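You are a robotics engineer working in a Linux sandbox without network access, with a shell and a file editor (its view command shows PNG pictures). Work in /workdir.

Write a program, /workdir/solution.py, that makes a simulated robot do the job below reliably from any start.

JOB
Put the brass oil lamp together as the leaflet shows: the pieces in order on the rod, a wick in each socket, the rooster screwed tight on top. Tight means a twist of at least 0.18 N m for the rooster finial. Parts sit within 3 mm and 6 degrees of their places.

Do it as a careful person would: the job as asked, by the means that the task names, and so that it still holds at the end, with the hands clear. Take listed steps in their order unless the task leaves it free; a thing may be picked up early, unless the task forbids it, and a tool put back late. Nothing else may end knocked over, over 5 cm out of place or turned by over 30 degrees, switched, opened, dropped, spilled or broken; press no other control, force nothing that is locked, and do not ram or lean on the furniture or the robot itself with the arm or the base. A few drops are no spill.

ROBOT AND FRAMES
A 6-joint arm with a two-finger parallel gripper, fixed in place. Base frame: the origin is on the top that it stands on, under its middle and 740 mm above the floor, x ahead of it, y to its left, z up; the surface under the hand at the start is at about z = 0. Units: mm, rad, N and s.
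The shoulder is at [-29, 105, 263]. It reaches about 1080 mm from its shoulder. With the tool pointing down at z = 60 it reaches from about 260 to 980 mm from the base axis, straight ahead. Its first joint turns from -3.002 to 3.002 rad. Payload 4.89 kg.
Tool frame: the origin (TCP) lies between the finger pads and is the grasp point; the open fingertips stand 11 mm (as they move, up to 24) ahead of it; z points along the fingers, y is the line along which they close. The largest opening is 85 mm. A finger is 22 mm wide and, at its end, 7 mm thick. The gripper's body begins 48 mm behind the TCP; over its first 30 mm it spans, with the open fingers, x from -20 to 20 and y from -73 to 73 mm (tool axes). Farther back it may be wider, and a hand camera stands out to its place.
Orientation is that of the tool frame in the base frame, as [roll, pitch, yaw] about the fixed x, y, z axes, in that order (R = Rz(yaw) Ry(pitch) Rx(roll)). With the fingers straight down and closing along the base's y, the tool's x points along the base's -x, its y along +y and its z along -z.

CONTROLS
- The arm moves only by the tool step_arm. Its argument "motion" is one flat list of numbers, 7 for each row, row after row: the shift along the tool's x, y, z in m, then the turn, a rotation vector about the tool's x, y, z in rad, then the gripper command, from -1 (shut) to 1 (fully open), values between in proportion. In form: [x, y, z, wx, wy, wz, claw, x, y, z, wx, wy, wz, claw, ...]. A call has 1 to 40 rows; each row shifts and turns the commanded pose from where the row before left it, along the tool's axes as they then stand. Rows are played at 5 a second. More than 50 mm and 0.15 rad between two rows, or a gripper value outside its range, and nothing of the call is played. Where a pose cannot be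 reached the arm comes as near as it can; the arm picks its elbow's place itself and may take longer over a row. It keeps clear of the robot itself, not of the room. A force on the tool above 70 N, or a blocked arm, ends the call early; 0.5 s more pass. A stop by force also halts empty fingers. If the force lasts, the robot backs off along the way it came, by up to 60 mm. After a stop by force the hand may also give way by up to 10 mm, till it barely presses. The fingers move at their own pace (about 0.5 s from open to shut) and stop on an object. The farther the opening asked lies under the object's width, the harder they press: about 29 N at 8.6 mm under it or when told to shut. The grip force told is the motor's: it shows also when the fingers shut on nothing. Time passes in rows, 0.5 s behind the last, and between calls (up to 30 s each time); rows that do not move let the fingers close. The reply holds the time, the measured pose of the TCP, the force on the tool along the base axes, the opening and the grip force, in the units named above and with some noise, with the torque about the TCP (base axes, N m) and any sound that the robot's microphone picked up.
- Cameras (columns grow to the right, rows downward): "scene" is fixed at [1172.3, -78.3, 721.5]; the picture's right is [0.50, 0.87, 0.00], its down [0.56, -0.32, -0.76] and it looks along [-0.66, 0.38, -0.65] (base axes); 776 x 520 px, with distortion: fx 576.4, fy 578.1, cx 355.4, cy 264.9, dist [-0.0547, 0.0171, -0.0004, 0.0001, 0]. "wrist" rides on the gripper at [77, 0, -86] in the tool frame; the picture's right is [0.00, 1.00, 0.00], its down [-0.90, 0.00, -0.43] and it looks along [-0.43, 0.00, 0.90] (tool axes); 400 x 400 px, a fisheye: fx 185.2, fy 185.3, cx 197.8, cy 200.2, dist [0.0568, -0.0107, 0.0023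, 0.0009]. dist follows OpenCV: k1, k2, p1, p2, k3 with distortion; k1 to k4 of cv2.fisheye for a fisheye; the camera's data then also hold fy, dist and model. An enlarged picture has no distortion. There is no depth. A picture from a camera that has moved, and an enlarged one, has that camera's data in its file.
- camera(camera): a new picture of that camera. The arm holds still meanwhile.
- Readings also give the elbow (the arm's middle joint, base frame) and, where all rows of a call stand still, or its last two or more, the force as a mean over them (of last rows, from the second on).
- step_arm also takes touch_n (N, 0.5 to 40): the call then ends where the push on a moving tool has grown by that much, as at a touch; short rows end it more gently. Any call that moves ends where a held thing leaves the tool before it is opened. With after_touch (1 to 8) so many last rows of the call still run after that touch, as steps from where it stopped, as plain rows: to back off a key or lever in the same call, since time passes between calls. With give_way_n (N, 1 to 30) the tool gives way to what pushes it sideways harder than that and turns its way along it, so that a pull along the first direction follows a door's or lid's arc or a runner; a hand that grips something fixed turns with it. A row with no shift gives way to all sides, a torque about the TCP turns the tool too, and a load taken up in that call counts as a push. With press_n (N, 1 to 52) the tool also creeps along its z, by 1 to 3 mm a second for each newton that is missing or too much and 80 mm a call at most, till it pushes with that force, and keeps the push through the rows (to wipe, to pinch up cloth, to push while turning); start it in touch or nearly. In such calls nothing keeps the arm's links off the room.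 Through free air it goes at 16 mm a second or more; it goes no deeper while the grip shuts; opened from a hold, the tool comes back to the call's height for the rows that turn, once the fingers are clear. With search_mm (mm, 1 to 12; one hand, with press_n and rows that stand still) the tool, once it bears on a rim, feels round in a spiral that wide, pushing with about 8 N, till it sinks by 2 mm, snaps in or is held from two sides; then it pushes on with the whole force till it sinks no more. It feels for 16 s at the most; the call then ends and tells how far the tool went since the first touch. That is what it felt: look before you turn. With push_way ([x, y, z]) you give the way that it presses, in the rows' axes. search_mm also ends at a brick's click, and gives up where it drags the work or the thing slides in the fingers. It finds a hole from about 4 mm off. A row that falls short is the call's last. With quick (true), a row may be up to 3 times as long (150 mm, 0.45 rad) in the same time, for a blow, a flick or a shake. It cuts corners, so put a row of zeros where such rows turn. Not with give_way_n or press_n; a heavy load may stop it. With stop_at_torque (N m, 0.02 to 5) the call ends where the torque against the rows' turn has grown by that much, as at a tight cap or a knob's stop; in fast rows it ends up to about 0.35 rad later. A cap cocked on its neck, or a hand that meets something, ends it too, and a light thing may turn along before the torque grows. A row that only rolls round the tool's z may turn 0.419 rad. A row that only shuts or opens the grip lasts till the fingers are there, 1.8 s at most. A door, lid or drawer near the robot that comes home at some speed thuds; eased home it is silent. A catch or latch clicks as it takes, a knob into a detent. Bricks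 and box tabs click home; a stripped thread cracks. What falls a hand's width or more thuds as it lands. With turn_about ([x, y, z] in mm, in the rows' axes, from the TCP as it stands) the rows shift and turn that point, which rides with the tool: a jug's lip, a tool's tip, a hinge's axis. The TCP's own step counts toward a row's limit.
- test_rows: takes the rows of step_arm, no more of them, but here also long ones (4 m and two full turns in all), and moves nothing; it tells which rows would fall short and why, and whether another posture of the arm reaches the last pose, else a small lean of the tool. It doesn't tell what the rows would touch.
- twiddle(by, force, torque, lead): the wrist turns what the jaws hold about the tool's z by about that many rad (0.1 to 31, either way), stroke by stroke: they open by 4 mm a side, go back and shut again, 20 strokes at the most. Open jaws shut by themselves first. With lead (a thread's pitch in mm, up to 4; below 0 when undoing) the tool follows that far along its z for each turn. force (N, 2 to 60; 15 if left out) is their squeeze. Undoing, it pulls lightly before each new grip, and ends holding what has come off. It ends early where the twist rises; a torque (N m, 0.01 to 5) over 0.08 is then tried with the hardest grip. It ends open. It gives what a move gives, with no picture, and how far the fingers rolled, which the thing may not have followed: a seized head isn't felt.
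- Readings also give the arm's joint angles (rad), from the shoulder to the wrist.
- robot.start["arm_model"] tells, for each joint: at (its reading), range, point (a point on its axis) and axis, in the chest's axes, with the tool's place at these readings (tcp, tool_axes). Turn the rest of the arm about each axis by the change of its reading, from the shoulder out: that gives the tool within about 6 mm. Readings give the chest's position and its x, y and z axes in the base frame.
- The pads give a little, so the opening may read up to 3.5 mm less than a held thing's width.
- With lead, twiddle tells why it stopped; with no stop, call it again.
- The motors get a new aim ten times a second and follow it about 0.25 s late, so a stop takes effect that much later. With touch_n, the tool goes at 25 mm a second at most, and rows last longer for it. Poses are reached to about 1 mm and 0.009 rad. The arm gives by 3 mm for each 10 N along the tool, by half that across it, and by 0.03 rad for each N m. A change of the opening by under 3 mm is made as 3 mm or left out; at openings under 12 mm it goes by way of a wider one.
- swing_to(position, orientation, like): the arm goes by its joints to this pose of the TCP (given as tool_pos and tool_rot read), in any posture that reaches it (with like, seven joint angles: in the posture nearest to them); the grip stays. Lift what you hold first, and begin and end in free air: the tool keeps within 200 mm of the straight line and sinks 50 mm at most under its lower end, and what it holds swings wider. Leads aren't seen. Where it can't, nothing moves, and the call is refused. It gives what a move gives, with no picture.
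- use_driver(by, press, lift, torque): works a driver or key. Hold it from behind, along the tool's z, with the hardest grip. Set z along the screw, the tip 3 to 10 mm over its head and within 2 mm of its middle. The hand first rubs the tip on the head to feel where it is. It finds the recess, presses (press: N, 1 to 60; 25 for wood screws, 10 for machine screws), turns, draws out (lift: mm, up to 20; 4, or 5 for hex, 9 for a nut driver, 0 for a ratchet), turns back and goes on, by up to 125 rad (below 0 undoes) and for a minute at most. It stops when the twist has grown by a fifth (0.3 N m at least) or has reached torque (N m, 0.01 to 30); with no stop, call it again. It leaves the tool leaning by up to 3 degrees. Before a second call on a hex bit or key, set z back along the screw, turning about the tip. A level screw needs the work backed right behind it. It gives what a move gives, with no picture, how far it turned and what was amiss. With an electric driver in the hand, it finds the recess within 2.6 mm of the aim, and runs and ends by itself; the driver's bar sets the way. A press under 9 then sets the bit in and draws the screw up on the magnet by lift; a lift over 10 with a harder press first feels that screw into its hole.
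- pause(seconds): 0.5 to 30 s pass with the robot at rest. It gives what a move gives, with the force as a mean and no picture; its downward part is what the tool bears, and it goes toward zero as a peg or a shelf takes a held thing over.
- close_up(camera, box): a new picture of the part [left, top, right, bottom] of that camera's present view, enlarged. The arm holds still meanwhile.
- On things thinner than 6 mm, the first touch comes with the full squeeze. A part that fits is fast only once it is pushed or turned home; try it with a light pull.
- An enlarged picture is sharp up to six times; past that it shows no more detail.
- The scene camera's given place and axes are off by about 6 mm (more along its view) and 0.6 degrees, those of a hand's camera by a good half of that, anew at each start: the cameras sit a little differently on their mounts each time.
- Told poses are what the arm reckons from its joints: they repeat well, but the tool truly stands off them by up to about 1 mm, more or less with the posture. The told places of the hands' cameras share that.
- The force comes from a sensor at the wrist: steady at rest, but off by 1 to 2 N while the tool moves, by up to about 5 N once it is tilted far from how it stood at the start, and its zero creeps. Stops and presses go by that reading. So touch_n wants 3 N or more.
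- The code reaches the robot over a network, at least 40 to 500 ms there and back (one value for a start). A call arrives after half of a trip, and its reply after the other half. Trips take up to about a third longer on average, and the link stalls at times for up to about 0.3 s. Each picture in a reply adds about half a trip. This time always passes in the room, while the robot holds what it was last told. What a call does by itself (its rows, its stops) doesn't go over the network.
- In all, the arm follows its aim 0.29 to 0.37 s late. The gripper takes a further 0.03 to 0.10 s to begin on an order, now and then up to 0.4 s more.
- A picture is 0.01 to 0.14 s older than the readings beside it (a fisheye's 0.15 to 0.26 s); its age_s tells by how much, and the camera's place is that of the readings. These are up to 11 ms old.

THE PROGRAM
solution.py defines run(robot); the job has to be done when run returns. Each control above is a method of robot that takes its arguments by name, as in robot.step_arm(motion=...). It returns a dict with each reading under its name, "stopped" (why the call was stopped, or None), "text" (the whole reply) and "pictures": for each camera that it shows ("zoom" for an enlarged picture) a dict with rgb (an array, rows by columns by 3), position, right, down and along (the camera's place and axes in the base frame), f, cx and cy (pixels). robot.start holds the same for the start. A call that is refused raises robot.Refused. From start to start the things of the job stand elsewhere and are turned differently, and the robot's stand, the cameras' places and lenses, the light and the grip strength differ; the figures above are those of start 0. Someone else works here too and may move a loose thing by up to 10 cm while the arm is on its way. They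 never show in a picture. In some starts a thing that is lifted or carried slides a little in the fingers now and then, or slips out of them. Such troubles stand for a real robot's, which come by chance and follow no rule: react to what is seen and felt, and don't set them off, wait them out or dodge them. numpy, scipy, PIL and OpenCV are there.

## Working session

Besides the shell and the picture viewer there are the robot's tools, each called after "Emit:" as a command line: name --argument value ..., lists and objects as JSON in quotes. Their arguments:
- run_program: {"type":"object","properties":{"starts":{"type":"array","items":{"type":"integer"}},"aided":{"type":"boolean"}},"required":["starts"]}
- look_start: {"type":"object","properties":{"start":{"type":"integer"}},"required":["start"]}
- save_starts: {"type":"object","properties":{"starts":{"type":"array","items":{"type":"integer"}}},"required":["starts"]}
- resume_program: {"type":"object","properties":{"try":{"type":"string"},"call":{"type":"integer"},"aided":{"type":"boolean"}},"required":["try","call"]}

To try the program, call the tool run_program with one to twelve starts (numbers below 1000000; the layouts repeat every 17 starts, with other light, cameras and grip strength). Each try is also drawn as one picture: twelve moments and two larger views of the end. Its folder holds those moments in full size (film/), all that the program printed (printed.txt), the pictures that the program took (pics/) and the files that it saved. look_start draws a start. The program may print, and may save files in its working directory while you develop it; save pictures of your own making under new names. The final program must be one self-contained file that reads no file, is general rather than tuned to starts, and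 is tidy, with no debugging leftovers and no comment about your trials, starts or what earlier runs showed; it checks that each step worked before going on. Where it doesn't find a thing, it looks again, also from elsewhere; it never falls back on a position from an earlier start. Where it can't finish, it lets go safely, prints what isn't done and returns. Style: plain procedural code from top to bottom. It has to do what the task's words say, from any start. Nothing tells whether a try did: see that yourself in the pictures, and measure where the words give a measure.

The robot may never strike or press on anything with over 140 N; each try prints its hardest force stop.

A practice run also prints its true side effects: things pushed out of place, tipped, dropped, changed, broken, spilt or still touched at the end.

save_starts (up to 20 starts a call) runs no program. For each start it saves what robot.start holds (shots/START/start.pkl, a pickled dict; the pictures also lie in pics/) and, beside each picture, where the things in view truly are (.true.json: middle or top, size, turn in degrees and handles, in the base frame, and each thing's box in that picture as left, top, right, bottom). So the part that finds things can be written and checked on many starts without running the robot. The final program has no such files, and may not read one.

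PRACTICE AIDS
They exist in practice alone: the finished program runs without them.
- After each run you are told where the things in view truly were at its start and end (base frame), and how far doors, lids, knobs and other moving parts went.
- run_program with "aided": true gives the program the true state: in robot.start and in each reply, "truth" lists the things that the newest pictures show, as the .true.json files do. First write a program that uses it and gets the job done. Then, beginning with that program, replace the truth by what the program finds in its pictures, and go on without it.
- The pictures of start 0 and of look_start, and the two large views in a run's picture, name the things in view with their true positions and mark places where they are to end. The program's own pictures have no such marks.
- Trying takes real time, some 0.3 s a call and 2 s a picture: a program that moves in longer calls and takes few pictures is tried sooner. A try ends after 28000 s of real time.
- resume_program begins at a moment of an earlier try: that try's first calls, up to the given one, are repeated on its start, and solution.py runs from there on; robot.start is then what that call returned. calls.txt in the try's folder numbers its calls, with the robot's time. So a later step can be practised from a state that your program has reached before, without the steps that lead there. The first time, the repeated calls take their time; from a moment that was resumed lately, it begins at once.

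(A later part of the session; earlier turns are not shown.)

```bash
cd /workdir; cat src/d_cam.py src/e_fit.py
```

```text
# ---------------------------------------------------------------- cameras

def camera_axes(pic):
    return np.column_stack([pic['right'], pic['down'], pic['along']])


def project(pic, points):
    """Pixels of points of the base frame."""
    local = (points - pic['position']) @ camera_axes(pic)
    flat = local[..., :2] / np.maximum(local[..., 2:], 1.0)
    if 'dist' in pic:
        k, r = pic['dist'], np.linalg.norm(flat, axis=-1, keepdims=True) + 1e-9
        if pic['model'] == 'fisheye':
            t = np.arctan(r)
            flat = flat * t * (1 + k[0] * t ** 2 + k[1] * t ** 4 + k[2] * t ** 6 + k[3] * t ** 8) / r
        else:
            r = np.minimum(r, 1.2)
            flat = flat * (1 + k[0] * r ** 2 + k[1] * r ** 4)
    return flat * [pic['f'], pic.get('fy', pic['f'])] + [pic['cx'], pic['cy']]


def on_plane(pic, pixels, height):
    """Where the rays through pixels of a scene picture or a close-up meet a level plane."""
    flat = (pixels - np.array([pic['cx'], pic['cy']])) / [pic['f'], pic.get('fy', pic['f'])]
    if 'dist' in pic:
        square = (flat ** 2).sum(-1, keepdims=True)
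        flat = flat / (1 + pic['dist'][0] * square + pic['dist'][1] * square ** 2)
    ray = flat[..., :1] * pic['right'] + flat[..., 1:] * pic['down'] + pic['along']
    return pic['position'] + ray * (height - pic['position'][2]) / np.minimum(ray[..., 2:], -0.02)


def pixels_per_mm(pic, point):
    return pic['f'] / max((point - pic['position']) @ pic['along'], 40)


def in_picture(pic, pixels, border=0):
    size = np.array(pic['rgb'].shape[1::-1])
    return ((pixels >= border) & (pixels <= size - 1 - border)).all(-1)


def hues(rgb):
    """Red and blue against green, on a log scale: these do not change with the brightness."""
    level = np.log(np.maximum(rgb, 0) + 8)
    return level[..., 0] - level[..., 1], level[..., 2] - level[..., 1]


def disc(radius):
    return cv2.getStructuringElement(cv2.MORPH_ELLIPSE, (2 * int(radius) + 1,) * 2)


def balanced(rgb, camera):
    """The picture without the colour cast that the table has shown in this camera so far."""
    red, blue = hues(cv2.blur(rgb, (7, 7)))
    green = (red < -0.13) & (blue < -0.03) & (blue > -0.35) & (red - blue > -0.33)
    if green.mean() > 0.03:
        job.table_hues[camera].append([np.median(red[green]), np.median(blue[green])])
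    red_gain, blue_gain = np.exp(TABLE_HUES - np.median(job.table_hues[camera] or [TABLE_HUES], 0))
    return rgb * np.float32([red_gain, 1, blue_gain])


def prepared(pic, camera):
    """The picture, with its camera's corrected data and with masks.

    These tell what is brass, bare work table, pale wall or leaflet, and the wood of the wick rack.
    """
    rgb = balanced(pic['rgb'].astype(np.float32), camera)
    soft = cv2.GaussianBlur(rgb, (0, 0), 1.0)
    red, blue = hues(soft)
    brass = (blue < -0.38) & (blue + 1.2 * red < -0.05)
    lens = wrist_lens() if camera == 'wrist' else {key: job.scene_turn @ pic[key] for key in ('right', 'down', 'along')}
    return dict(pic, **lens, camera=camera, smooth=cv2.GaussianBlur(rgb, (0, 0), 0.6), brass=brass,
                bare=(red < -0.06) & (blue < (0.1 if camera == 'wrist' else -0.07)) & ~brass,
                pale=(abs(red - 0.03) < 0.11) & (abs(blue + 0.03) < 0.14) & (soft.sum(2) > 180),
                wood=(red > 0.3) & (blue < -0.2) & ~brass)


def wrist_lens():
    """The hand camera's data where the hand is now."""
    axes = job.axes @ job.wrist_axes
    return dict(position=job.place + job.axes @ job.wrist_place, right=axes[:, 0], down=axes[:, 1], along=axes[:, 2])


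def close_up(camera, points, spare=0.0):
    """An enlarged picture that takes in the points, with some mm to spare around them."""
    lens = dict(job.wrist, **wrist_lens()) if camera == 'wrist' else job.scene
    size = np.array(lens['rgb'].shape[1::-1])
    pixels = project(lens, points)
    low, high = pixels.min(0), pixels.max(0)
    rim = spare * lens['f'] / np.linalg.norm(points.mean(0) - lens['position'])
    half = size * np.clip((((high - low) / 2 + rim) / size).max(), 1 / 12, 0.25)
    middle = np.clip((low + high) / 2, half, size - half)
    box = [int(round(v)) for v in (*(middle - half), *(middle + half))]
    pic = job.robot.close_up(camera=camera, box=box)['pictures']['zoom']
    if camera == 'wrist':
        job.axes = Rotation.from_matrix(camera_axes(pic) @ job.told_axes.T).as_matrix()
        job.place = pic['position'] - job.axes @ job.told_place
    job.view = prepared(pic, camera)
    return job.view


# ---------------------------------------------------------------- fitting shapes to pictures

def silhouette(pic, parts):
    mask = np.zeros(pic['rgb'].shape[:2], np.uint8)
    for part in parts:
        pixels = np.clip(project(pic, part), -4000, 4000)
        cv2.fillConvexPoly(mask, cv2.convexHull(np.round(pixels * 16).astype(np.int32)), 1, shift=4)
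    return mask


def sample(image, pixels):
    """The image's values at a table of pixels."""
    return cv2.remap(image, pixels.astype(np.float32), None, cv2.INTER_LINEAR, borderMode=cv2.BORDER_REPLICATE)


def share_of(colour, points):
    """The share of the points at which the last close-up shows a colour."""
    return sample(job.view[colour].astype(np.uint8), project(job.view, points)[None]).mean()


def trace(pic, loop):
    """Evenly spaced points on a closed line, and its normals in the picture."""
    pixels = project(pic, loop)
    edges = np.roll(pixels, -1, 0) - pixels
    lengths = np.linalg.norm(edges, axis=1) + 1e-9
    ends = np.cumsum(lengths)
    spots = np.arange(ends[-1] % 3 / 2, ends[-1], max(3, ends[-1] / 400))
    k = np.searchsorted(ends, spots)
    rest = ((ends[k] - spots) / lengths[k])[:, None]
    return loop[k] * rest + np.roll(loop, -1, 0)[k] * (1 - rest), edges[k, ::-1] * [1, -1] / lengths[k, None]


def outline(pic, parts):
    """Points on the outline of the parts as the picture sees them, and its outward normals."""
    hulls = [part[cv2.convexHull(project(pic, part).astype(np.float32), returnPoints=False)[:, 0]] for part in parts]
    points, normals = (np.vstack(column) for column in zip(*(trace(pic, hull) for hull in hulls)))
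    free = sample(silhouette(pic, parts), (project(pic, points) + 1.6 * normals)[None])[0] == 0
    return points[free], normals[free]


def find_edges(image, pixels, normals, reach, brass):
    """How far along each normal the best edge lies, and how clear it is, from 0 to 1."""
    steps = np.arange(-reach - 2, reach + 2.1, 0.5)
    along = normals[:, ::-1] * [1, -1]
    lines = pixels[:, None] + steps[None, :, None] * normals[:, None]
    colours = sum(sample(image, lines + side * along[:, None]) for side in (-1, 0, 1)) / 3
    change = np.linalg.norm(colours[:, 5:-3] - colours[:, 3:-5], axis=2)
    contrast = change / (change + 0.06 * colours[:, 4:-4].sum(2) + 3)
    score = contrast * np.exp(-0.4 * (steps[4:-4] / reach) ** 2)
    if brass:
        warmth = np.minimum(np.subtract(*hues(colours)), 0.55)
        score *= 0.2 + 0.8 * np.clip((warmth[:, :-8] - warmth[:, 8:]) / 0.27, 0, 1)
    peak = (change[:, 1:-1] >= change[:, 2:]) & (change[:, 1:-1] >= change[:, :-2])
    score = score[:, 1:-1] * peak
    rows, best = np.arange(len(pixels)), score.argmax(1)
    before, at, after = (change[rows, best + k] for k in range(3))
    between = 0.25 * (before - after) / np.minimum(before - 2 * at + after, -1e-6)
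    return steps[5:-5][best] + np.clip(between, -0.25, 0.25), np.clip(score[rows, best] / 0.3, 0, 1)


def visible_edges(pic, kind, place, axes):
    """The edges of a thing that the picture can show: points, normals, and whether brass ends there."""
    edges = [(*outline(pic, placed(kind.solid, place, axes)), True)] if kind.solid else []
    eye = axes.T @ (pic['position'] - place)
    lines = [line for line in kind.lines if not kind.solid or eye[2] - line[0, 2] > 0.1 * np.linalg.norm(eye)]
    edges += [(*trace(pic, line), False) for line in placed(lines, place, axes)]
    inside = [in_picture(pic, project(pic, points), 3) for points, _, _ in edges]
    return [(points[k], normals[k], brass) for (points, normals, brass), k in zip(edges, inside) if k.any()]


def freedom_of(shifts=(), turns=()):
    return np.array([np.r_[shift, 0, 0, 0] for shift in shifts] + [np.r_[0, 0, 0, turn] for turn in turns])


def fit(pic, kind, place, axes, freedom, slack=3.0):
    """Move a shape onto the edges in a picture, which lie up to slack mm off at first.

    Each row of freedom is a shift and a turn in the base frame by which the thing may well be off.
    Gives the place, the axes, and the share of the shape's edges that then lie on a clear edge.
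    """
    image = pic['smooth']
    start_place, start_axes, amounts, share = place, axes, np.zeros(len(freedom)), 0.0
    for reach in np.round(np.geomspace(max(slack * pixels_per_mm(pic, place), 3), 1.6, 6)):
        slopes, offsets, weights = [], [], []
        for points, normals, brass in visible_edges(pic, kind, place, axes):
            pixels = project(pic, points)
            offset, weight = find_edges(image, pixels, normals, reach, brass)
            moves = freedom[:, None, :3] + np.cross(freedom[:, None, 3:], points - place)
            slopes.append(((project(pic, points + 0.01 * moves) - pixels) * normals).sum(2).T / 0.01)
            offsets.append(offset)
            weights.append(weight)
        if not slopes:
            return place, axes, 0.0
        slope, offset, weight = np.vstack(slopes), np.concatenate(offsets), np.concatenate(weights)
        step = np.zeros(len(freedom))
        for scale in (reach, reach / 2, reach / 4, reach / 4):
            trust = 0.3 * weight / (1 + ((offset - slope @ step) / max(scale, 1)) ** 2) ** 2
            normal = slope.T @ (slope * trust[:, None]) + np.eye(len(freedom))
            step = np.linalg.solve(normal, slope.T @ (trust * offset) - amounts)
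        amounts += step
        change = amounts @ freedom
        place, axes = start_place + change[:3], turned(change[3:]) @ start_axes
        share = np.mean((np.abs(offset - slope @ step) < 1.0) * np.clip(2 * weight - 0.2, 0, 1))
    return place, axes, share


def match(pic, evidence, kind, place, axes, span):
    """Slide a shape's silhouette by up to span over evidence that is 1 on brass and -1 off it.

    Gives how well it then agrees, in square mm and as a share of its size, and its place.
    """
    parts = placed(kind.solid, place, axes)
    points = np.vstack(parts)
    middle, pixels = points.mean(0), project(pic, points)
    scale = pixels_per_mm(pic, middle)
    rim, pad = int(3 * scale) + 1, int(span * scale) + 1
    corner = np.floor(pixels.min(0)) - rim
    size = np.minimum(np.ceil(pixels.max(0) - corner) + rim, 1200).astype(int)
    canvas = dict(pic, cx=pic['cx'] - corner[0], cy=pic['cy'] - corner[1], rgb=np.empty((size[1], size[0], 0)))
    inside = silhouette(canvas, parts).astype(np.float32)
    template = 1.6 * inside - 0.6 * cv2.dilate(inside, disc(rim))
    shift = np.array([[1, 0, pad - corner[0]], [0, 1, pad - corner[1]]])
    window = cv2.warpAffine(evidence, shift, tuple(size + 2 * pad), flags=cv2.INTER_NEAREST)
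    _, best, _, spot = cv2.minMaxLoc(cv2.matchTemplate(window, template, cv2.TM_CCORR))
    moved = on_plane(pic, project(pic, middle) + spot - pad, middle[2]) - middle
    return best / scale ** 2, best / np.abs(template).sum(), place + moved
```

```bash
cd /workdir; cat src/f_move.py src/g_look.py
```

```text
# ---------------------------------------------------------------- planning

def obstacles(ignore=None):
    """Upright cylinders [x, y, radius, top] round all that stands in the hand's way."""
    return STAND + job.rack + [cylinder for thing in job.things if thing is not ignore for cylinder in thing.cylinders]


def load_balls():
    """Balls in the tool frame that cover what the hand holds."""
    if job.held is None:
        return np.empty((0, 4))
    points = np.vstack(job.held.parts)
    points = points[np.unique(np.round(points / 18), axis=0, return_index=True)[1]]
    return np.column_stack([points, np.full(len(points), 4.0)])


def gaps(poses, opening, cylinders):
    """For each pose, the gaps of the robot's balls to things, wall and table; very negative out of reach."""
    middles, radii, joints = robot_balls(poses, opening, load_balls())
    to_things = np.full(middles.shape[:2], 500.0)
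    for x, y, radius, top in cylinders:
        across, over = np.hypot(middles[..., 0] - x, middles[..., 1] - y) - radius, middles[..., 2] - top
        gap = np.where((across > 0) & (over > 0), np.hypot(across, over), np.maximum(across, over))
        to_things = np.minimum(to_things, gap)
    to_table = (middles[..., 2] - radii)[:, 16:len(hand_balls(opening))] + 8
    reached = ((joints > JOINT_LOW) & (joints < JOINT_HIGH)).all(1)
    return np.where(reached[:, None], np.hstack([to_things - radii, wall_gap(middles) - radii, to_table]), -500.0)


def wall_gap(points):
    """How far points keep from the wall, and from the leaflet that leans toward it."""
    cell = np.clip((points[..., :2] + MAP_SPAN) / MAP_CELL, 0, len(job.wall_gap) - 1).astype(int)
    out, height = points @ job.wall_normal, points[..., 2]
    to_face = (out - job.leaflet_front) * np.cos(LEAFLET_LEAN) + height * np.sin(LEAFLET_LEAN)
    beside, over = job.wall_gap[cell[..., 0], cell[..., 1]], np.maximum(to_face, height - LEAFLET_HEIGHT)
    both = (beside > 0) & (over > 0) & (out < job.leaflet_front)
    return np.minimum(np.where(both, np.hypot(beside, over), np.maximum(beside, over)), out - job.wall_front) - 15


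def merits(options, opening, cylinders):
    """For each list of poses, the room that it leaves, less a little for an awkward turn or a strong tilt."""
    options = np.array(options)
    if job.held:
        drawn_back = options[:, -1:].copy()
        drawn_back[..., :3] -= BACK_OFF * tool_axes(drawn_back)[..., 2]
        options = np.hstack([options, drawn_back])
    room = gaps(options.reshape(-1, 5), opening, cylinders).min(1).reshape(options.shape[:2]).min(1)
    awkward = np.abs(wrap(options[:, 0, 3] - azimuth_of(BASE_AXIS - options[:, 0, :2])))
    awkward += 15 * (np.abs(options[:, 0, 4]) - np.abs(options[:, 0, 4]).min())
    merit = np.minimum(room, 20) + np.clip(room - 20, 0, 40) / 10 + 12 - awkward
    for pose in job.failed_grips:
        offsets = options[:, -1] - pose
        merit[(np.linalg.norm(offsets[:, :3], axis=1) < 25) & (np.abs(wrap(offsets[:, 3])) < 0.6) & (merit > 0)] /= 3
    return np.where(room > 0, merit, room)


def choose(options, opening, cylinders, purpose):
    """The best of several lists of poses."""
    merit = merits(options, opening, cylinders)
    if merit.max() < -4:
        raise Trouble(f'the hand has no room to {purpose}')
    return np.array(options[merit.argmax()])


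def to_polar(pose):
    """Distance and bearing from the first joint's axis, height, the wrist's turn and the tilt."""
    out = pose[:2] - BASE_AXIS
    bearing, first_joint = azimuth_of(out), solve_arm(pose[None])[0][0, 0]
    turn = wrap(pose[3] - first_joint - np.pi) + wrap(first_joint - bearing)
    return np.array([np.linalg.norm(out), bearing, pose[2], turn, pose[4]])


def sweep(corners):
    """Closely spaced poses along a way given by polar corners."""
    points = [corners[0][None]]
    for a, b in zip(corners, corners[1:]):
        step = b - a
        length = np.linalg.norm([step[0], max(a[0], b[0]) * step[1], step[2]])
        count = int(np.ceil(max(length / 36, np.hypot(step[1] + step[3], step[4]) / 0.12) - 1e-6))
        points.append(np.linspace(a, b, 2 * count + 1)[1:])
    far, bearing, height, turn, tilt = np.vstack(points).T
    return np.column_stack([BASE_AXIS + far[:, None] * heading(bearing)[:, :2], height, bearing + np.pi + turn, tilt])


def ways_between(first, last):
    """Lists of polar corners: up, across and down, straight or by a detour, the shortest first."""
    chance = np.random.default_rng(0)
    ways = []
    for height in (100, 150, 210, 290, 350, 420):
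        leave, arrive = first.copy(), last.copy()
        leave[2], arrive[2] = max(first[2], height), max(last[2], height)
        ways.append([first, leave, arrive, last])
        for detour in range(36):
            shares = np.sort(chance.choice([0, 0, 0.5, 1, 1], (1 + detour % 2, 5)), 0)
            vias = leave + (arrive - leave) * shares
            if detour > 8:
                vias[:, 0] = chance.choice([300, 380, 460, 560, 680, 800])
                vias[:, 1] += chance.normal(0, 0.15)
            ways.append([first, leave, *vias, arrive, last])
    return sorted(ways, key=lambda way: np.linalg.norm(np.diff(way, axis=0) * [1, 500, 1.3, 150, 150], axis=1).sum())


def find_way(start, goal, opening):
    """Poses along a short, low way that keeps clear of everything, or None."""
    cylinders = obstacles()
    start_gap, goal_gap = gaps(np.array([start, goal]), opening, cylinders)
    ways = ways_between(to_polar(start), to_polar(goal))
    for margin in (28, 14, 6):
        for corners in ways:
            way = sweep(corners)
            from_start = np.linalg.norm(way[:, :2] - start[:2], axis=1, keepdims=True)
            to_goal = np.linalg.norm(way[:, :2] - goal[:2], axis=1, keepdims=True)
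            wanted = np.minimum(margin, np.minimum(start_gap + 0.1 * from_start, goal_gap + 0.1 * to_goal) - 3)
            if all((gaps(way[k::4], opening, cylinders) >= wanted[k::4]).all() for k in range(min(4, len(way)))):
                return way[2::2] if len(way) > 1 else way
    return None


# ---------------------------------------------------------------- moving

def note(reply):
    job.reply = reply
    job.place = np.array(reply['tool_pos'], float)
    job.axes = Rotation.from_euler('xyz', reply['tool_rot']).as_matrix()
    job.width = reply['gripper_width']
    job.force = np.array(reply.get('mean force', reply['contact_force']), float)


def here():
    """The pose that the hand is in."""
    azimuth = azimuth_of(job.axes[:, 1]) + np.pi / 2
    return np.r_[job.place, azimuth, np.arctan2(-job.axes[:, 2] @ heading(azimuth), -job.axes[2, 2])]


def play(poses, opening=None, rest=2, **stops):
    """Run the hand through the poses, a row each.  Tells whether it got to the last one."""
    job.opening = job.opening if opening is None else opening
    grip = 2 * job.opening / FULL_OPENING - 1
    poses = np.vstack([poses, np.tile(poses[-1], (rest, 1))])
    for first in range(0, len(poses), 40):
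        rows = []
        for pose in poses[first:first + 40]:
            axes = tool_axes(pose)
            rows += [*(job.aim_axes.T @ (pose[:3] - job.aim_place) / 1000),
                     *Rotation.from_matrix(job.aim_axes.T @ axes).as_rotvec(), grip]
            job.aim_place, job.aim_axes = pose[:3], axes
        note(job.robot.step_arm(motion=[float(v) for v in rows], **stops))
        error = Rotation.from_matrix(job.axes.T @ job.aim_axes).magnitude()
        astray = np.linalg.norm(job.place - job.aim_place) > 9 or error > 0.06
        if job.reply['stopped'] or astray:
            on_line = "row's line" in (job.reply['stopped'] or '') and error < 0.02
            job.aim_place, job.aim_axes = job.place, job.aim_axes if on_line else job.axes
        if job.held and job.width < job.held_width - 5:
            name, job.held = job.held.kind.name, None
            job.may_lie.add(name)
            raise Dropped(f'the {name} has slipped out of the fingers')
        if job.reply['stopped'] or astray:
            return False
    return True


def grip(opening):
    """Move the fingers while the arm holds still."""
    job.opening = min(opening, FULL_OPENING)
    note(job.robot.step_arm(motion=2 * ([0.0] * 6 + [float(2 * job.opening / FULL_OPENING - 1)])))


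def line(start, goal, step=36.0):
    change = np.r_[goal[:3] - start[:3], wrap(goal[3] - start[3]), goal[4] - start[4]]
    count = int(max(np.linalg.norm(change[:3]) / step, np.linalg.norm(change[3:]) / 0.12)) + 1
    return np.linspace(start, start + change, count + 1)[1:]


def slide(goal, opening=None, step=36.0, **stops):
    return play(line(here(), goal, step), opening, **stops)


def travel(goal, opening=None):
    """Go to a pose by a way that keeps clear."""
    width = max(job.width, job.opening if opening is None else opening)
    way = find_way(here(), goal, width)
    if way is None:
        raise Trouble('there is no free way for the arm')
    if not play(way, opening):
        raise Trouble(f"the arm did not get where it was sent ({job.reply['stopped']})")


def settle(goal, point, way_in, opening=None, **stops):
    """Come to a pose from a shift away, in stages that take out the arm's error at a point of the tool."""
    bias = np.zeros(5)
    for share in (1.0, 0.45, 0.15, 0.0):
        stage = shifted(goal, share * way_in)
        if not slide(stage + bias, opening, **stops):
            return None
        bias[4] += stage[4] - here()[4]
        bias[:3] += stage[:3] + tool_axes(stage) @ point - job.place - job.axes @ point
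    return bias


# ---------------------------------------------------------------- looking round

def robot_mask(pic):
    """Where arm, hand and load may hide the room in a scene picture."""
    middles, radii, _ = robot_balls(here()[None], job.width, load_balls())
    mask = np.zeros(pic['brass'].shape, np.uint8)
    for middle, radius, pixel in zip(middles[0], radii, np.clip(project(pic, middles[0]), -4000, 4000)):
        cv2.circle(mask, (int(pixel[0]), int(pixel[1])), int((1.2 * radius + 14) * pixels_per_mm(pic, middle)), 1, -1)
    return mask > 0


def contours(mask):
    """The outlines of a mask's patches, the largest first."""
    found = cv2.findContours(mask.astype(np.uint8), cv2.RETR_EXTERNAL, cv2.CHAIN_APPROX_NONE)[0]
    return sorted(found, key=cv2.contourArea, reverse=True)


def filled(pic, *outlines):
    return cv2.drawContours(np.zeros(pic['brass'].shape, np.uint8), outlines, -1, 1, -1)


def opened(mask, radius):
    """The mask without its specks and thin lines."""
    return cv2.morphologyEx(mask.astype(np.uint8), cv2.MORPH_OPEN, disc(radius))


def map_wall(pic, wall, table):
    """Add the masks of wall with leaflet and of the table to the map, and find the lines along which they meet."""
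    steps = np.arange(-MAP_SPAN, MAP_SPAN, MAP_CELL) + MAP_CELL / 2
    cells = np.stack(np.meshgrid(steps, steps, [0.0], indexing='ij'), -1)[:, :, 0]
    pixels = project(pic, cells)
    job.wall = cv2.morphologyEx(job.wall | sample(wall, pixels), cv2.MORPH_CLOSE, disc(12))
    outside, inside = (cv2.distanceTransform(part, cv2.DIST_L2, 5) for part in (1 - job.wall, job.wall))
    job.wall_gap = MAP_CELL * (outside - inside)
    job.table = job.table | sample(table, pixels) * in_picture(pic, pixels)
    edge, top = cells[(inside == 1) & (cv2.dilate(job.table, disc(2)) > 0)], cells[job.table > 0]
    if len(edge) > 40:
        normals = heading(np.radians(np.arange(0, 360, 0.5)))
        offsets, backs = normals @ edge.T, np.percentile(normals @ top.T, 0.2, axis=1)
        best = np.exp(-((offsets - backs[:, None] + 5) / 12) ** 2).sum(1).argmax()
        job.wall_normal, job.wall_front, job.table_middle = normals[best], backs[best], np.median(top, 0)
        front = offsets[best][np.abs(offsets[best] - job.wall_front - 220) < 100]
        job.leaflet_front = np.percentile(front, 80) + 8 if len(front) > 20 else job.wall_front + 320


def map_rack(pic, wood):
    """Cover the wick rack with cylinders."""
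    rack = []
    for contour in contours(wood)[:4]:
        box = cv2.minAreaRect(on_plane(pic, contour[:, 0], 7)[:, :2].astype(np.float32))
        if 20 < min(box[1]) < 100 and max(box[1]) < 230:
            corners = np.roll(cv2.boxPoints(box), int(box[1][0] < box[1][1]), 0)
            ends = (corners[0] + corners[1]) / 2, (corners[2] + corners[3]) / 2
            rack += [(x, y, min(box[1]) / 2 + 3, 14) for x, y in np.linspace(*ends, 10)[1:-1]]
            rack += [(x, y, 3, 14) for x, y in corners]
    job.rack = rack or job.rack


def map_room():
    """Take a scene picture, and note from it where table, wall, leaflet and wick rack are."""
    job.scene = prepared(job.robot.camera(camera='scene')['pictures']['scene'], 'scene')
    pic, free = job.scene, ~robot_mask(job.scene)
    pic['brass'] &= free
    bare, pale = (contours(opened(pic[colour] & free, 2)) for colour in ('bare', 'pale'))
    if not bare:
        raise Trouble('the scene camera does not show the table')
    least = cv2.contourArea(bare[0]) / 50
    bare, pale = ([patch for patch in patches if cv2.contourArea(patch) >= least] for patches in (bare, pale))
    map_wall(pic, filled(pic, *pale), filled(pic, *bare))
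    map_rack(pic, pic['wood'] & free & filled(pic, cv2.convexHull(np.vstack(bare))))


def park():
    """Take the arm out of the scene camera's view, high above everything."""
    now = here()
    tilt = now[4] if job.held else 0.0
    bearings = np.clip(azimuth_of(job.table_middle[:2] - BASE_AXIS) + np.arange(-1.5, 1.6, 0.3), -1.5, 2.0)
    poses = np.array([np.r_[BASE_AXIS + far * heading(bearing)[:2], 400, bearing + np.pi, tilt]
                      for far in (380, 520, 640) for bearing in bearings])
    middles, radii, _ = robot_balls(poses, job.width, load_balls())
    off_middle = np.linalg.norm(project(job.scene, middles) - [job.scene['cx'], job.scene['cy']], axis=2)
    sizes = (radii / np.linalg.norm(middles - job.scene['position'], axis=2)) ** 2
    cost = (sizes * np.exp(-(off_middle / 240) ** 2)).sum(1) + 1e-5 * np.linalg.norm(poses[:, :3] - now[:3], axis=1)
    cost[gaps(poses, job.width, obstacles()).min(1) < 20] += 100
    roomy = wall_gap(middles).min(1) > 150
    travel(poses[np.argmin(cost + ~roomy)])


def calibrate_wrist():
    """Correct the hand camera's place by the finger pads, whose own place is known."""
    pads = SimpleNamespace(solid=[], lines=pad_lines(job.width))
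    pic = close_up('wrist', np.vstack(placed(pads.lines, job.place, job.axes)), 6)
    points, normals, _ = zip(*visible_edges(pic, pads, job.place, job.axes))
    points, normals = np.vstack(points)[::2], np.vstack(normals)[::2]
    sight = (job.place - pic['position']) / np.linalg.norm(job.place - pic['position'])
    steps = np.arange(-9, 9.1, 0.4)
    shifts = np.stack(np.meshgrid(steps, steps, steps[::5]), -1).reshape(-1, 3)
    shifts = shifts @ [pic['right'], np.cross(sight, pic['right']), sight]
    pixels = project(pic, points + shifts[:, None])
    change = np.linalg.norm(sample(pic['smooth'], pixels + 1.5 * normals)
                            - sample(pic['smooth'], pixels - 1.5 * normals), axis=2)
    shift = shifts[(change / (change + 25)).mean(1).argmax()]
    place, axes, share = fit(pic, pads, job.place + shift, job.axes, freedom_of(3 * np.eye(3), [0.01 * sight]), 1.0)
    if share < 0.5:
        return False
    back = axes.T @ job.axes
    job.wrist_place = back @ (job.wrist_place - job.axes.T @ (place - job.place))
    job.wrist_axes = back @ job.wrist_axes
    return True


def evidence_of(pic):
    return (pic['brass'] - 0.6 * pic['bare'] - 0.4 * (pic['bare'] | pic['pale'] | pic['wood'])).astype(np.float32)


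def patches_on_table(pic, brass):
    """The outlines of the brass patches that stand on the table within reach."""
    patches = []
    for contour in contours(brass)[:60]:
        middle = on_plane(pic, contour[:, 0].mean(0), 12)
        scale, mask = pixels_per_mm(pic, middle), filled(pic, contour)
        around = (cv2.dilate(mask, disc(2 + 2 * scale)) > 0) & ~(pic['brass'] | pic['wood'])
        if (mask.sum() > 45 * scale ** 2 and np.linalg.norm(middle[:2]) < 1300 and wall_gap(middle) > -15
                and pic['bare'][around].sum() > 0.35 * around.sum()):
            patches.append(contour)
    return patches


def is_round(kind, axes):
    """Whether the thing looks the same however it is turned on the table."""
    return not kind.period and abs(axes[2, 2]) > 0.99


def guesses(pic, evidence, pixels):
    """For each kind and way to rest, the place and axes in which its silhouette best covers a patch."""
    scale = pixels_per_mm(pic, on_plane(pic, pixels.mean(0), 12))
    span = np.ptp(pixels, axis=0).max() / scale / 2 + 4
    for kind in [job.lamp_kind, *job.loose_kinds]:
        for rest in kind.rests if kind.name in job.may_lie else kind.rests[:1]:
            matches = []
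            for yaw in [0] if is_round(kind, rest) else np.arange(0, kind.period or 2 * np.pi, FIFTH / 5):
                axes = turned(yaw * UP) @ rest
                points = kind.points @ axes.T
                middle = points.mean(0)
                spread = on_plane(pic, pixels, middle[2] - points[:, 2].min())
                place = (spread.min(0) + spread.max(0)) / 2 - middle
                if np.ptp(project(pic, place + points), axis=0).max() > 4 * span * scale:
                    break
                matches.append((*match(pic, evidence, kind, place, axes, span), kind, axes))
            yield from sorted(matches, key=lambda found: -found[0])[:1]


def recognise(pic, evidence, contour):
    """The thing that best explains a brass patch, or None."""
    mask, things = filled(pic, contour) > 0, []
    for _, _, place, kind, axes in sorted(guesses(pic, evidence, contour[:, 0]), key=lambda found: -found[0])[:5]:
        _, agreement, place = match(pic, evidence, kind, place, axes, 10)
        freedom = freedom_of(np.diag([4, 4, 0.3]), [] if is_round(kind, axes) else [0.2 * UP])
        place, axes, share = fit(pic, kind, place, axes, freedom, 2.5 + np.ptp(kind.points[:, 0]) / 40)
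        thing = make_thing(kind, place, axes)
        thing.worth = share * max(agreement, 0) ** 0.5 * silhouette(pic, thing.parts)[mask].mean() ** 0.15
        things.append(thing)
    return max((thing for thing in things if thing.worth > 0.3), key=lambda thing: thing.worth, default=None)


def as_numbered(axes):
    """The lamp looks the same after a fifth of a turn: the axes that keep the numbering of its sockets."""
    return turned((job.lamp_yaw + wrap(azimuth_of(axes[:, 0]) - job.lamp_yaw, FIFTH)) * UP)


def wholly_in(pic, thing):
    return in_picture(pic, project(pic, np.vstack(thing.parts))).mean() > 0.95


def take_stock(pic):
    """Bring the list of things up to date from a close-up."""
    evidence, found = evidence_of(pic), []
    scale = pixels_per_mm(pic, on_plane(pic, np.array(pic['brass'].shape[::-1]) / 2, 0))
    brass = cv2.morphologyEx(pic['brass'].astype(np.uint8), cv2.MORPH_CLOSE, disc(2 * scale))
    if pic['camera'] == 'scene':
        brass[robot_mask(pic)] = 0
    forget_vanished(pic)
    for thing in job.things:
        if in_picture(pic, project(pic, thing.middle), -200) and not wholly_in(pic, thing):
            brass[cv2.dilate(silhouette(pic, thing.parts), disc(2 * scale)) > 0] = 0
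    for _ in range(20):
        patches = patches_on_table(pic, opened(brass, 1.5 * scale))
        if not patches:
            break
        thing, mask = recognise(pic, evidence, patches[0]), filled(pic, patches[0])
        if thing and wholly_in(pic, thing) and (thing.worth > 0.5 or in_picture(pic, patches[0], 2).all()):
            mask = cv2.dilate(silhouette(pic, thing.parts), disc(2 * scale))
            found.append(thing)
            if thing.kind is job.lamp_kind:
                thing.axes = as_numbered(thing.axes)
        brass[mask > 0], evidence[mask > 0] = 0, 0
    for thing in found:
        enter(thing)


def enter(new):
    """Put a thing on the list in place of what was thought to be there, unless that was seen better."""
    rivals = [old for old in job.things if np.linalg.norm(old.middle - new.middle) < 25
              or old.kind is new.kind and not old.worth and np.linalg.norm(old.middle - new.middle) < 130]
    if all(old.kind is new.kind or old.worth < new.worth + 0.1 for old in rivals):
        forget(*rivals)
        job.things.append(new)


def forget(*things):
    job.things = [thing for thing in job.things if not any(thing is gone for gone in things)]


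def forget_vanished(pic):
    """Drop the things from the list in whose place the picture shows the bare table."""
    for thing in job.things:
        mask = silhouette(pic, thing.parts) > 0
        if in_picture(pic, project(pic, thing.middle), 2) and mask.any() and pic['bare'][mask].mean() > 0.6:
            forget(thing)


def survey():
    """Find the things on the table with the scene camera."""
    park()
    map_room()
    forget_vanished(job.scene)
    patches = [on_plane(job.scene, contour[:, 0], 12) for contour in patches_on_table(job.scene, job.scene['brass'])]
    while patches:
        pic = close_up('scene', patches.pop(0), 55)
        take_stock(pic)
        patches = [points for points in patches if not in_picture(pic, project(pic, points), 25).all()]
```

```bash
cd /workdir; cat src/h_pick.py
```

```text
# ---------------------------------------------------------------- finding and taking

def listed(kind):
    return [thing for thing in job.things if thing.kind is kind]


def known(kind):
    return [thing for thing in listed(kind) if thing.worth > 0]


def doubt(*things):
    """The things have to be looked for again; till then the arm still keeps clear of their places."""
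    for thing in things:
        thing.worth = 0.0


def lamp():
    return find(job.lamp_kind)


def look_from_above(spot):
    """Look down on a spot of the table with the hand camera, if the arm can get there."""
    tilt = here()[4] if job.held else 0.3
    sight = np.array([77.0, 0.0, -86.0])
    options = [[pose_with(sight, spot + 60 * heading(azimuth) + 360 * UP, azimuth, tilt)] for azimuth in AZIMUTHS]
    if merits(options, job.width, obstacles()).max() > 10:
        travel(choose(options, job.width, obstacles(), 'look')[0])
        take_stock(close_up('wrist', spot[None], 200))


def find(kind):
    """The surest and nearest thing of a kind.  If none is known, look for it with the one camera and then the other."""
    if not known(kind):
        survey()
    if not known(kind) and len(job.may_lie) < len(KINDS):
        job.may_lie = {other.name for other in KINDS}
        survey()
    if not known(kind):
        steps = np.arange(-1100, 1101, 220.0)
        spots = [np.array([x, y, 0.0]) for x in steps for y in steps if 250 < np.hypot(x, y) < 1150]
        for spot in sorted(spots, key=lambda spot: np.linalg.norm(spot - job.table_middle))[:16]:
            if not known(kind) and wall_gap(spot) > 0:
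                look_from_above(spot)
    if not known(kind):
        raise Trouble(f'no {kind.name} is to be seen')
    return max(known(kind), key=lambda thing: thing.worth - np.linalg.norm(thing.place[:2] - job.place[:2]) / 2000)


def inspect(kind, plan):
    """Go over a thing and look until it is where it was thought to be.

    plan gives, for a thing, the poses from over it down to it and the fingers' opening.
    """
    for _ in range(6):
        thing = find(kind)
        doubt(thing)
        poses, opening = plan(thing)
        travel(poses[0], opening)
        take_stock(close_up('wrist', thing.middle[None], 110))
        seen = [new for new in known(kind) if np.linalg.norm(new.middle - thing.middle) < 12]
        if seen:
            return seen[0]
    raise Trouble(f'the hand camera does not find the {kind.name}')


def spun(kind, axes):
    """The axes, and for a dish also those of its other turns round its bore."""
    return [axes @ turned(share * FIFTH * UP) for share in ((0, -0.2, 0.2, -0.4, 0.4) if kind.period == FIFTH else (0,))]


def check_place(thing, slack=3.0, rise=0.2):
    """A thing as a close look with the hand camera shows it; its worth tells how clearly it does."""
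    pic = close_up('wrist', np.vstack(thing.parts), 6 + slack)
    freedom = freedom_of(np.diag([2, 2, rise]), [] if is_round(thing.kind, thing.axes) else [0.1 * UP])
    fits = [fit(pic, thing.kind, thing.place, axes, freedom, slack) for axes in spun(thing.kind, thing.axes)]
    best = max(fits, key=lambda found: found[2])
    if best[2] < 0.6:
        fits += [fit(pic, thing.kind, thing.place + shift, best[1], freedom, slack / 2) for shift in ring(slack, 0, 6)]
    return make_thing(thing.kind, *max(fits, key=lambda found: found[2]))


def check_held():
    """Look how the thing sits between the fingers now.  It counts as shifted only if that fits clearly better."""
    held = job.held
    pic = close_up('wrist', np.vstack(placed(held.parts, job.place, job.axes)), 8)
    x, y, z = job.axes.T
    place, axes = job.place + job.axes @ held.place, job.axes @ held.axes
    sight = (place - pic['position']) / np.linalg.norm(place - pic['position'])
    best = fit(pic, held.kind, place, axes, freedom_of([y, np.cross(sight, y)]), 1.2)
    freedom = freedom_of([3 * x, 0.5 * y, 3 * z], [0.02 * x, 0.1 * y, 0.02 * z, 0.1 * axes[:, 2]])
    starts = [(place, axes, 2)] + [(place, other, 6) for other in spun(held.kind, axes)]
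    if best[2] < 0.5:
        pads = job.place + (fingertip_reach(job.width) - 8) * z
        swings = [turned(angle * y) for angle in (-0.4, -0.2, 0.2, 0.4)]
        starts += [(pads + swing @ (place - pads), swing @ axes, 4) for swing in swings]
        starts += [(place - drop * UP, axes, 4) for drop in (4, 8, 12)]
    fits = [best] + [fit(pic, held.kind, *start, freedom, slack) for *start, slack in starts]
    doubts = [0.1 + 0.01 * np.linalg.norm((new - place)[:2]) + 0.5 * np.linalg.norm((new_axes - axes)[:, 2])
              for new, new_axes, _ in fits[1:]]
    place, axes, share = fits[np.argmax([found[2] - doubt for found, doubt in zip(fits, [0, *doubts])])]
    if share < 0.3:
        held.worth = 0.0
        raise Trouble(f'the {held.kind.name} does not sit in the fingers as it should')
    job.held = make_thing(held.kind, job.axes.T @ (place - job.place), job.axes.T @ axes)


def stands(thing):
    return thing.axes[2, 2] > 0.9


def grip_width(thing):
    return (thing.kind.grip if stands(thing) else thing.kind.lying_grip)[0]


def with_rises(pose):
    return np.array([shifted(pose, rise * UP) for rise in RISES])


def grip_poses(thing, azimuth, tilt):
    """Poses down to the grip of a standing thing.  A tilted hand takes it with the pads' low corners."""
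    width, height = thing.kind.grip
    point = pad_corner(width, 0.8 * np.sign(tilt))
    return with_rises(pose_with(point, thing.place + height * UP, azimuth, tilt))


def grip_azimuths(thing):
    """The sides from which the fingers can close on a thing."""
    if is_round(thing.kind, thing.axes) or stands(thing) and thing.kind is not ROOSTER:
        return AZIMUTHS
    return azimuth_of(thing.axes[:, 0 if stands(thing) else 2]) + np.array([0, np.pi])


def grip_options(thing, tilts):
    """Lists of poses down to a grip from which the thing can be held upright."""
    if stands(thing):
        return [grip_poses(thing, azimuth, tilt) for tilt in tilts for azimuth in grip_azimuths(thing)]
    width, along, under = thing.kind.lying_grip
    corner = thing.place + along * thing.axes[:, 2] - under * thing.axes[:, 1] * np.sign(thing.axes[2, 1])
    corner[2] = max(corner[2], 2.0)
    toward_top = AZIMUTHS if is_round(thing.kind, thing.axes) else grip_azimuths(thing)[:1]
    return [with_rises(pose_with(pad_corner(width), corner, azimuth, LEAN)) for azimuth in toward_top]


def fetch_options(thing):
    """Lists of poses down to any grip that will do to bring the thing to a better place."""
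    if stands(thing):
        return grip_options(thing, FETCH_TILTS)
    width, along, under = thing.kind.lying_grip
    middle, options = thing.place + (along - under) * thing.axes[:, 2], []
    for tilt in FETCH_TILTS:
        height = max(middle[2], 2 + 9 * np.cos(tilt) + 10.5 * abs(np.sin(tilt)))
        options += [with_rises(pose_with(pad_corner(width, 0) - 9 * UP, np.r_[middle[:2], height], azimuth, tilt))
                    for azimuth in grip_azimuths(thing)]
    return options


def plan_grip(thing, tilts):
    """The best poses from over a thing down to its grip, and the fingers' opening."""
    opening, cylinders, options = grip_width(thing) + 16, obstacles(thing), grip_options(thing, tilts)
    merit = merits(options, opening, cylinders).max()
    if merit < 16 and merits(fetch_options(thing), opening, cylinders).max() > merit + 6:
        options = fetch_options(thing)
    return choose(options, opening, cylinders, f'take the {thing.kind.name}'), opening


def grasp(thing, poses, opening):
    """From over a thing, go down to the last of the poses, take hold of it and lift it a little."""
    name, width = thing.kind.name, grip_width(thing)
    travel(poses[0], opening)
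    slide(poses[-3], touch_n=TOUCH)
    bias = None if job.reply['stopped'] else settle(poses[-1], pad_corner(width), RISES[-2] * UP, touch_n=TOUCH)
    doubt(thing)
    if bias is None:
        job.failed_grips.append(poses[-1])
        raise Trouble(f'the hand met something on its way down to the {name}')
    seen = check_place(thing)
    if seen.worth < (0.24 if thing.kind is ROOSTER else 0.38):
        raise Trouble(f'the {name} is not between the open fingers')
    goal = shifted(poses[-1], (seen.place - thing.place) * [1, 1, 0])
    if np.linalg.norm(goal - poses[-1]) > 0.7:
        slide(goal + bias, touch_n=TOUCH)
    place, axes = job.axes.T @ (seen.place - job.place), job.axes.T @ seen.axes
    grip(SHUT)
    if abs(job.width - width + 1) > 4:
        width = job.width
        grip(opening)
        raise Trouble(f'the fingers closed to {width:.0f} mm on the {name}')
    axes = turned(np.cross(axes[:, 2], axes[:, 2] * [1, 0, 1])) @ axes
    job.held, job.held_width = make_thing(thing.kind, place * [1, 0, 1], axes), job.width
    job.taken_tilt = poses[-1, 4]
    forget(thing)
    slide(shifted(goal, 22 * UP), step=8)
    check_held()


def upright_pose(place, azimuth):
    """The pose in which the held thing stands upright on a place."""
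    axis = job.held.axes[:, 2]
    return pose_with(job.held.place, place, azimuth, np.arctan2(-axis[0], -axis[2]))


def let_go():
    """Open the fingers a little and draw them back along their length."""
    job.held = None
    grip(job.held_width + 12)
    slide(shifted(here(), -BACK_OFF * job.axes[:, 2]), step=12)


def resting_pose(spot, azimuth, tilt):
    """The pose in which the held thing, or else the fingers, just reach the table at a spot."""
    pose = pose_with(job.held.middle, spot, azimuth, tilt)
    points = np.vstack([*job.held.parts, pad_corner(job.width, 1), pad_corner(job.width, -1)])
    return shifted(pose, -(pose[2] + (points @ tool_axes(pose)[2]).min()) * UP)


def free_spots():
    """Spots on the table that the scene camera has seen empty, the nearest first."""
    steps = np.arange(-800, 801, 40.0)
    spots = np.stack(np.meshgrid(steps, steps, [0.0]), -1).reshape(-1, 3)
    pixels = project(job.scene, spots[:, None] + ring(45, 0, 8))
    free = (sample(job.scene['bare'].astype(np.uint8), pixels) > 0).all(1) & in_picture(job.scene, pixels, 10).all(1)
    far = np.linalg.norm(spots[:, :2] - BASE_AXIS, axis=1)
    free &= (far > 380) & (far < 760) & (wall_gap(spots) > 150)
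    for x, y, radius, top in obstacles():
        free &= np.hypot(spots[:, 0] - x, spots[:, 1] - y) > radius + 70 + min(top, 150) / 2
    return sorted(spots[free], key=lambda spot: np.linalg.norm(spot[:2] - job.place[:2]))


def held_at(pose):
    """The held thing as it would be with the hand in a pose."""
    axes = tool_axes(pose)
    return make_thing(job.held.kind, pose[:3] + axes @ job.held.place, axes @ job.held.axes)


def plan_put_down(tilt):
    """A free spot and the poses down to it, such that the hand has room to take the thing again."""
    opening, cylinders = job.width + 16, obstacles()
    for spot in free_spots()[:90:3]:
        options = [with_rises(resting_pose(spot, azimuth, tilt)) for azimuth in AZIMUTHS[::2]]
        merit = merits(options, opening, cylinders)
        for k in np.argsort(-merit)[:(merit > 22).sum()]:
            thing = held_at(options[k][-1])
            held, job.held = job.held, None
            again, job.held = merits(grip_options(thing, thing.kind.tilts[:1]), opening, cylinders).max(), held
            if again > 22:
                return spot, options[k]
    raise Trouble(f'there is no free spot for the {job.held.kind.name}')


def put_down():
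    """Set the held thing on the table: upright, or as nearly so as the hand can turn it, or else as it lay."""
    tilt = upright_pose(np.zeros(3), 0.0)[4]
    if abs(wrap(tilt - job.taken_tilt)) > 0.9:
        tilt = max(tilt, LEAN - MOST_TURN) if job.taken_tilt == LEAN else job.taken_tilt
    spot, poses = plan_put_down(tilt)
    travel(poses[1])
    slide(poses[2])
    if stands(held_at(poses[2])) and job.held.worth:
        check_held()
        tilt = np.clip(upright_pose(spot, 0.0)[4], -1.15, 0.85)
    goal = resting_pose(spot, poses[0][3], tilt)
    slide(shifted(goal, 12 * UP), step=10, touch_n=TOUCH)
    slide(shifted(goal, -12 * UP), step=1.5, touch_n=4)
    job.things.append(held_at(here()))
    let_go()


def pick_up(kind, tilts):
    """Take a thing of the kind as it stands upright; one that lies or is hard to get at is first moved."""
    for _ in range(6):
        if job.held:
            put_down()
        thing = inspect(kind, lambda seen: plan_grip(seen, tilts))
        grasp(thing, *plan_grip(thing, tilts))
        if stands(thing) and job.taken_tilt in tilts:
            return
    raise Trouble(f'the {kind.name} does not stay upright')
```

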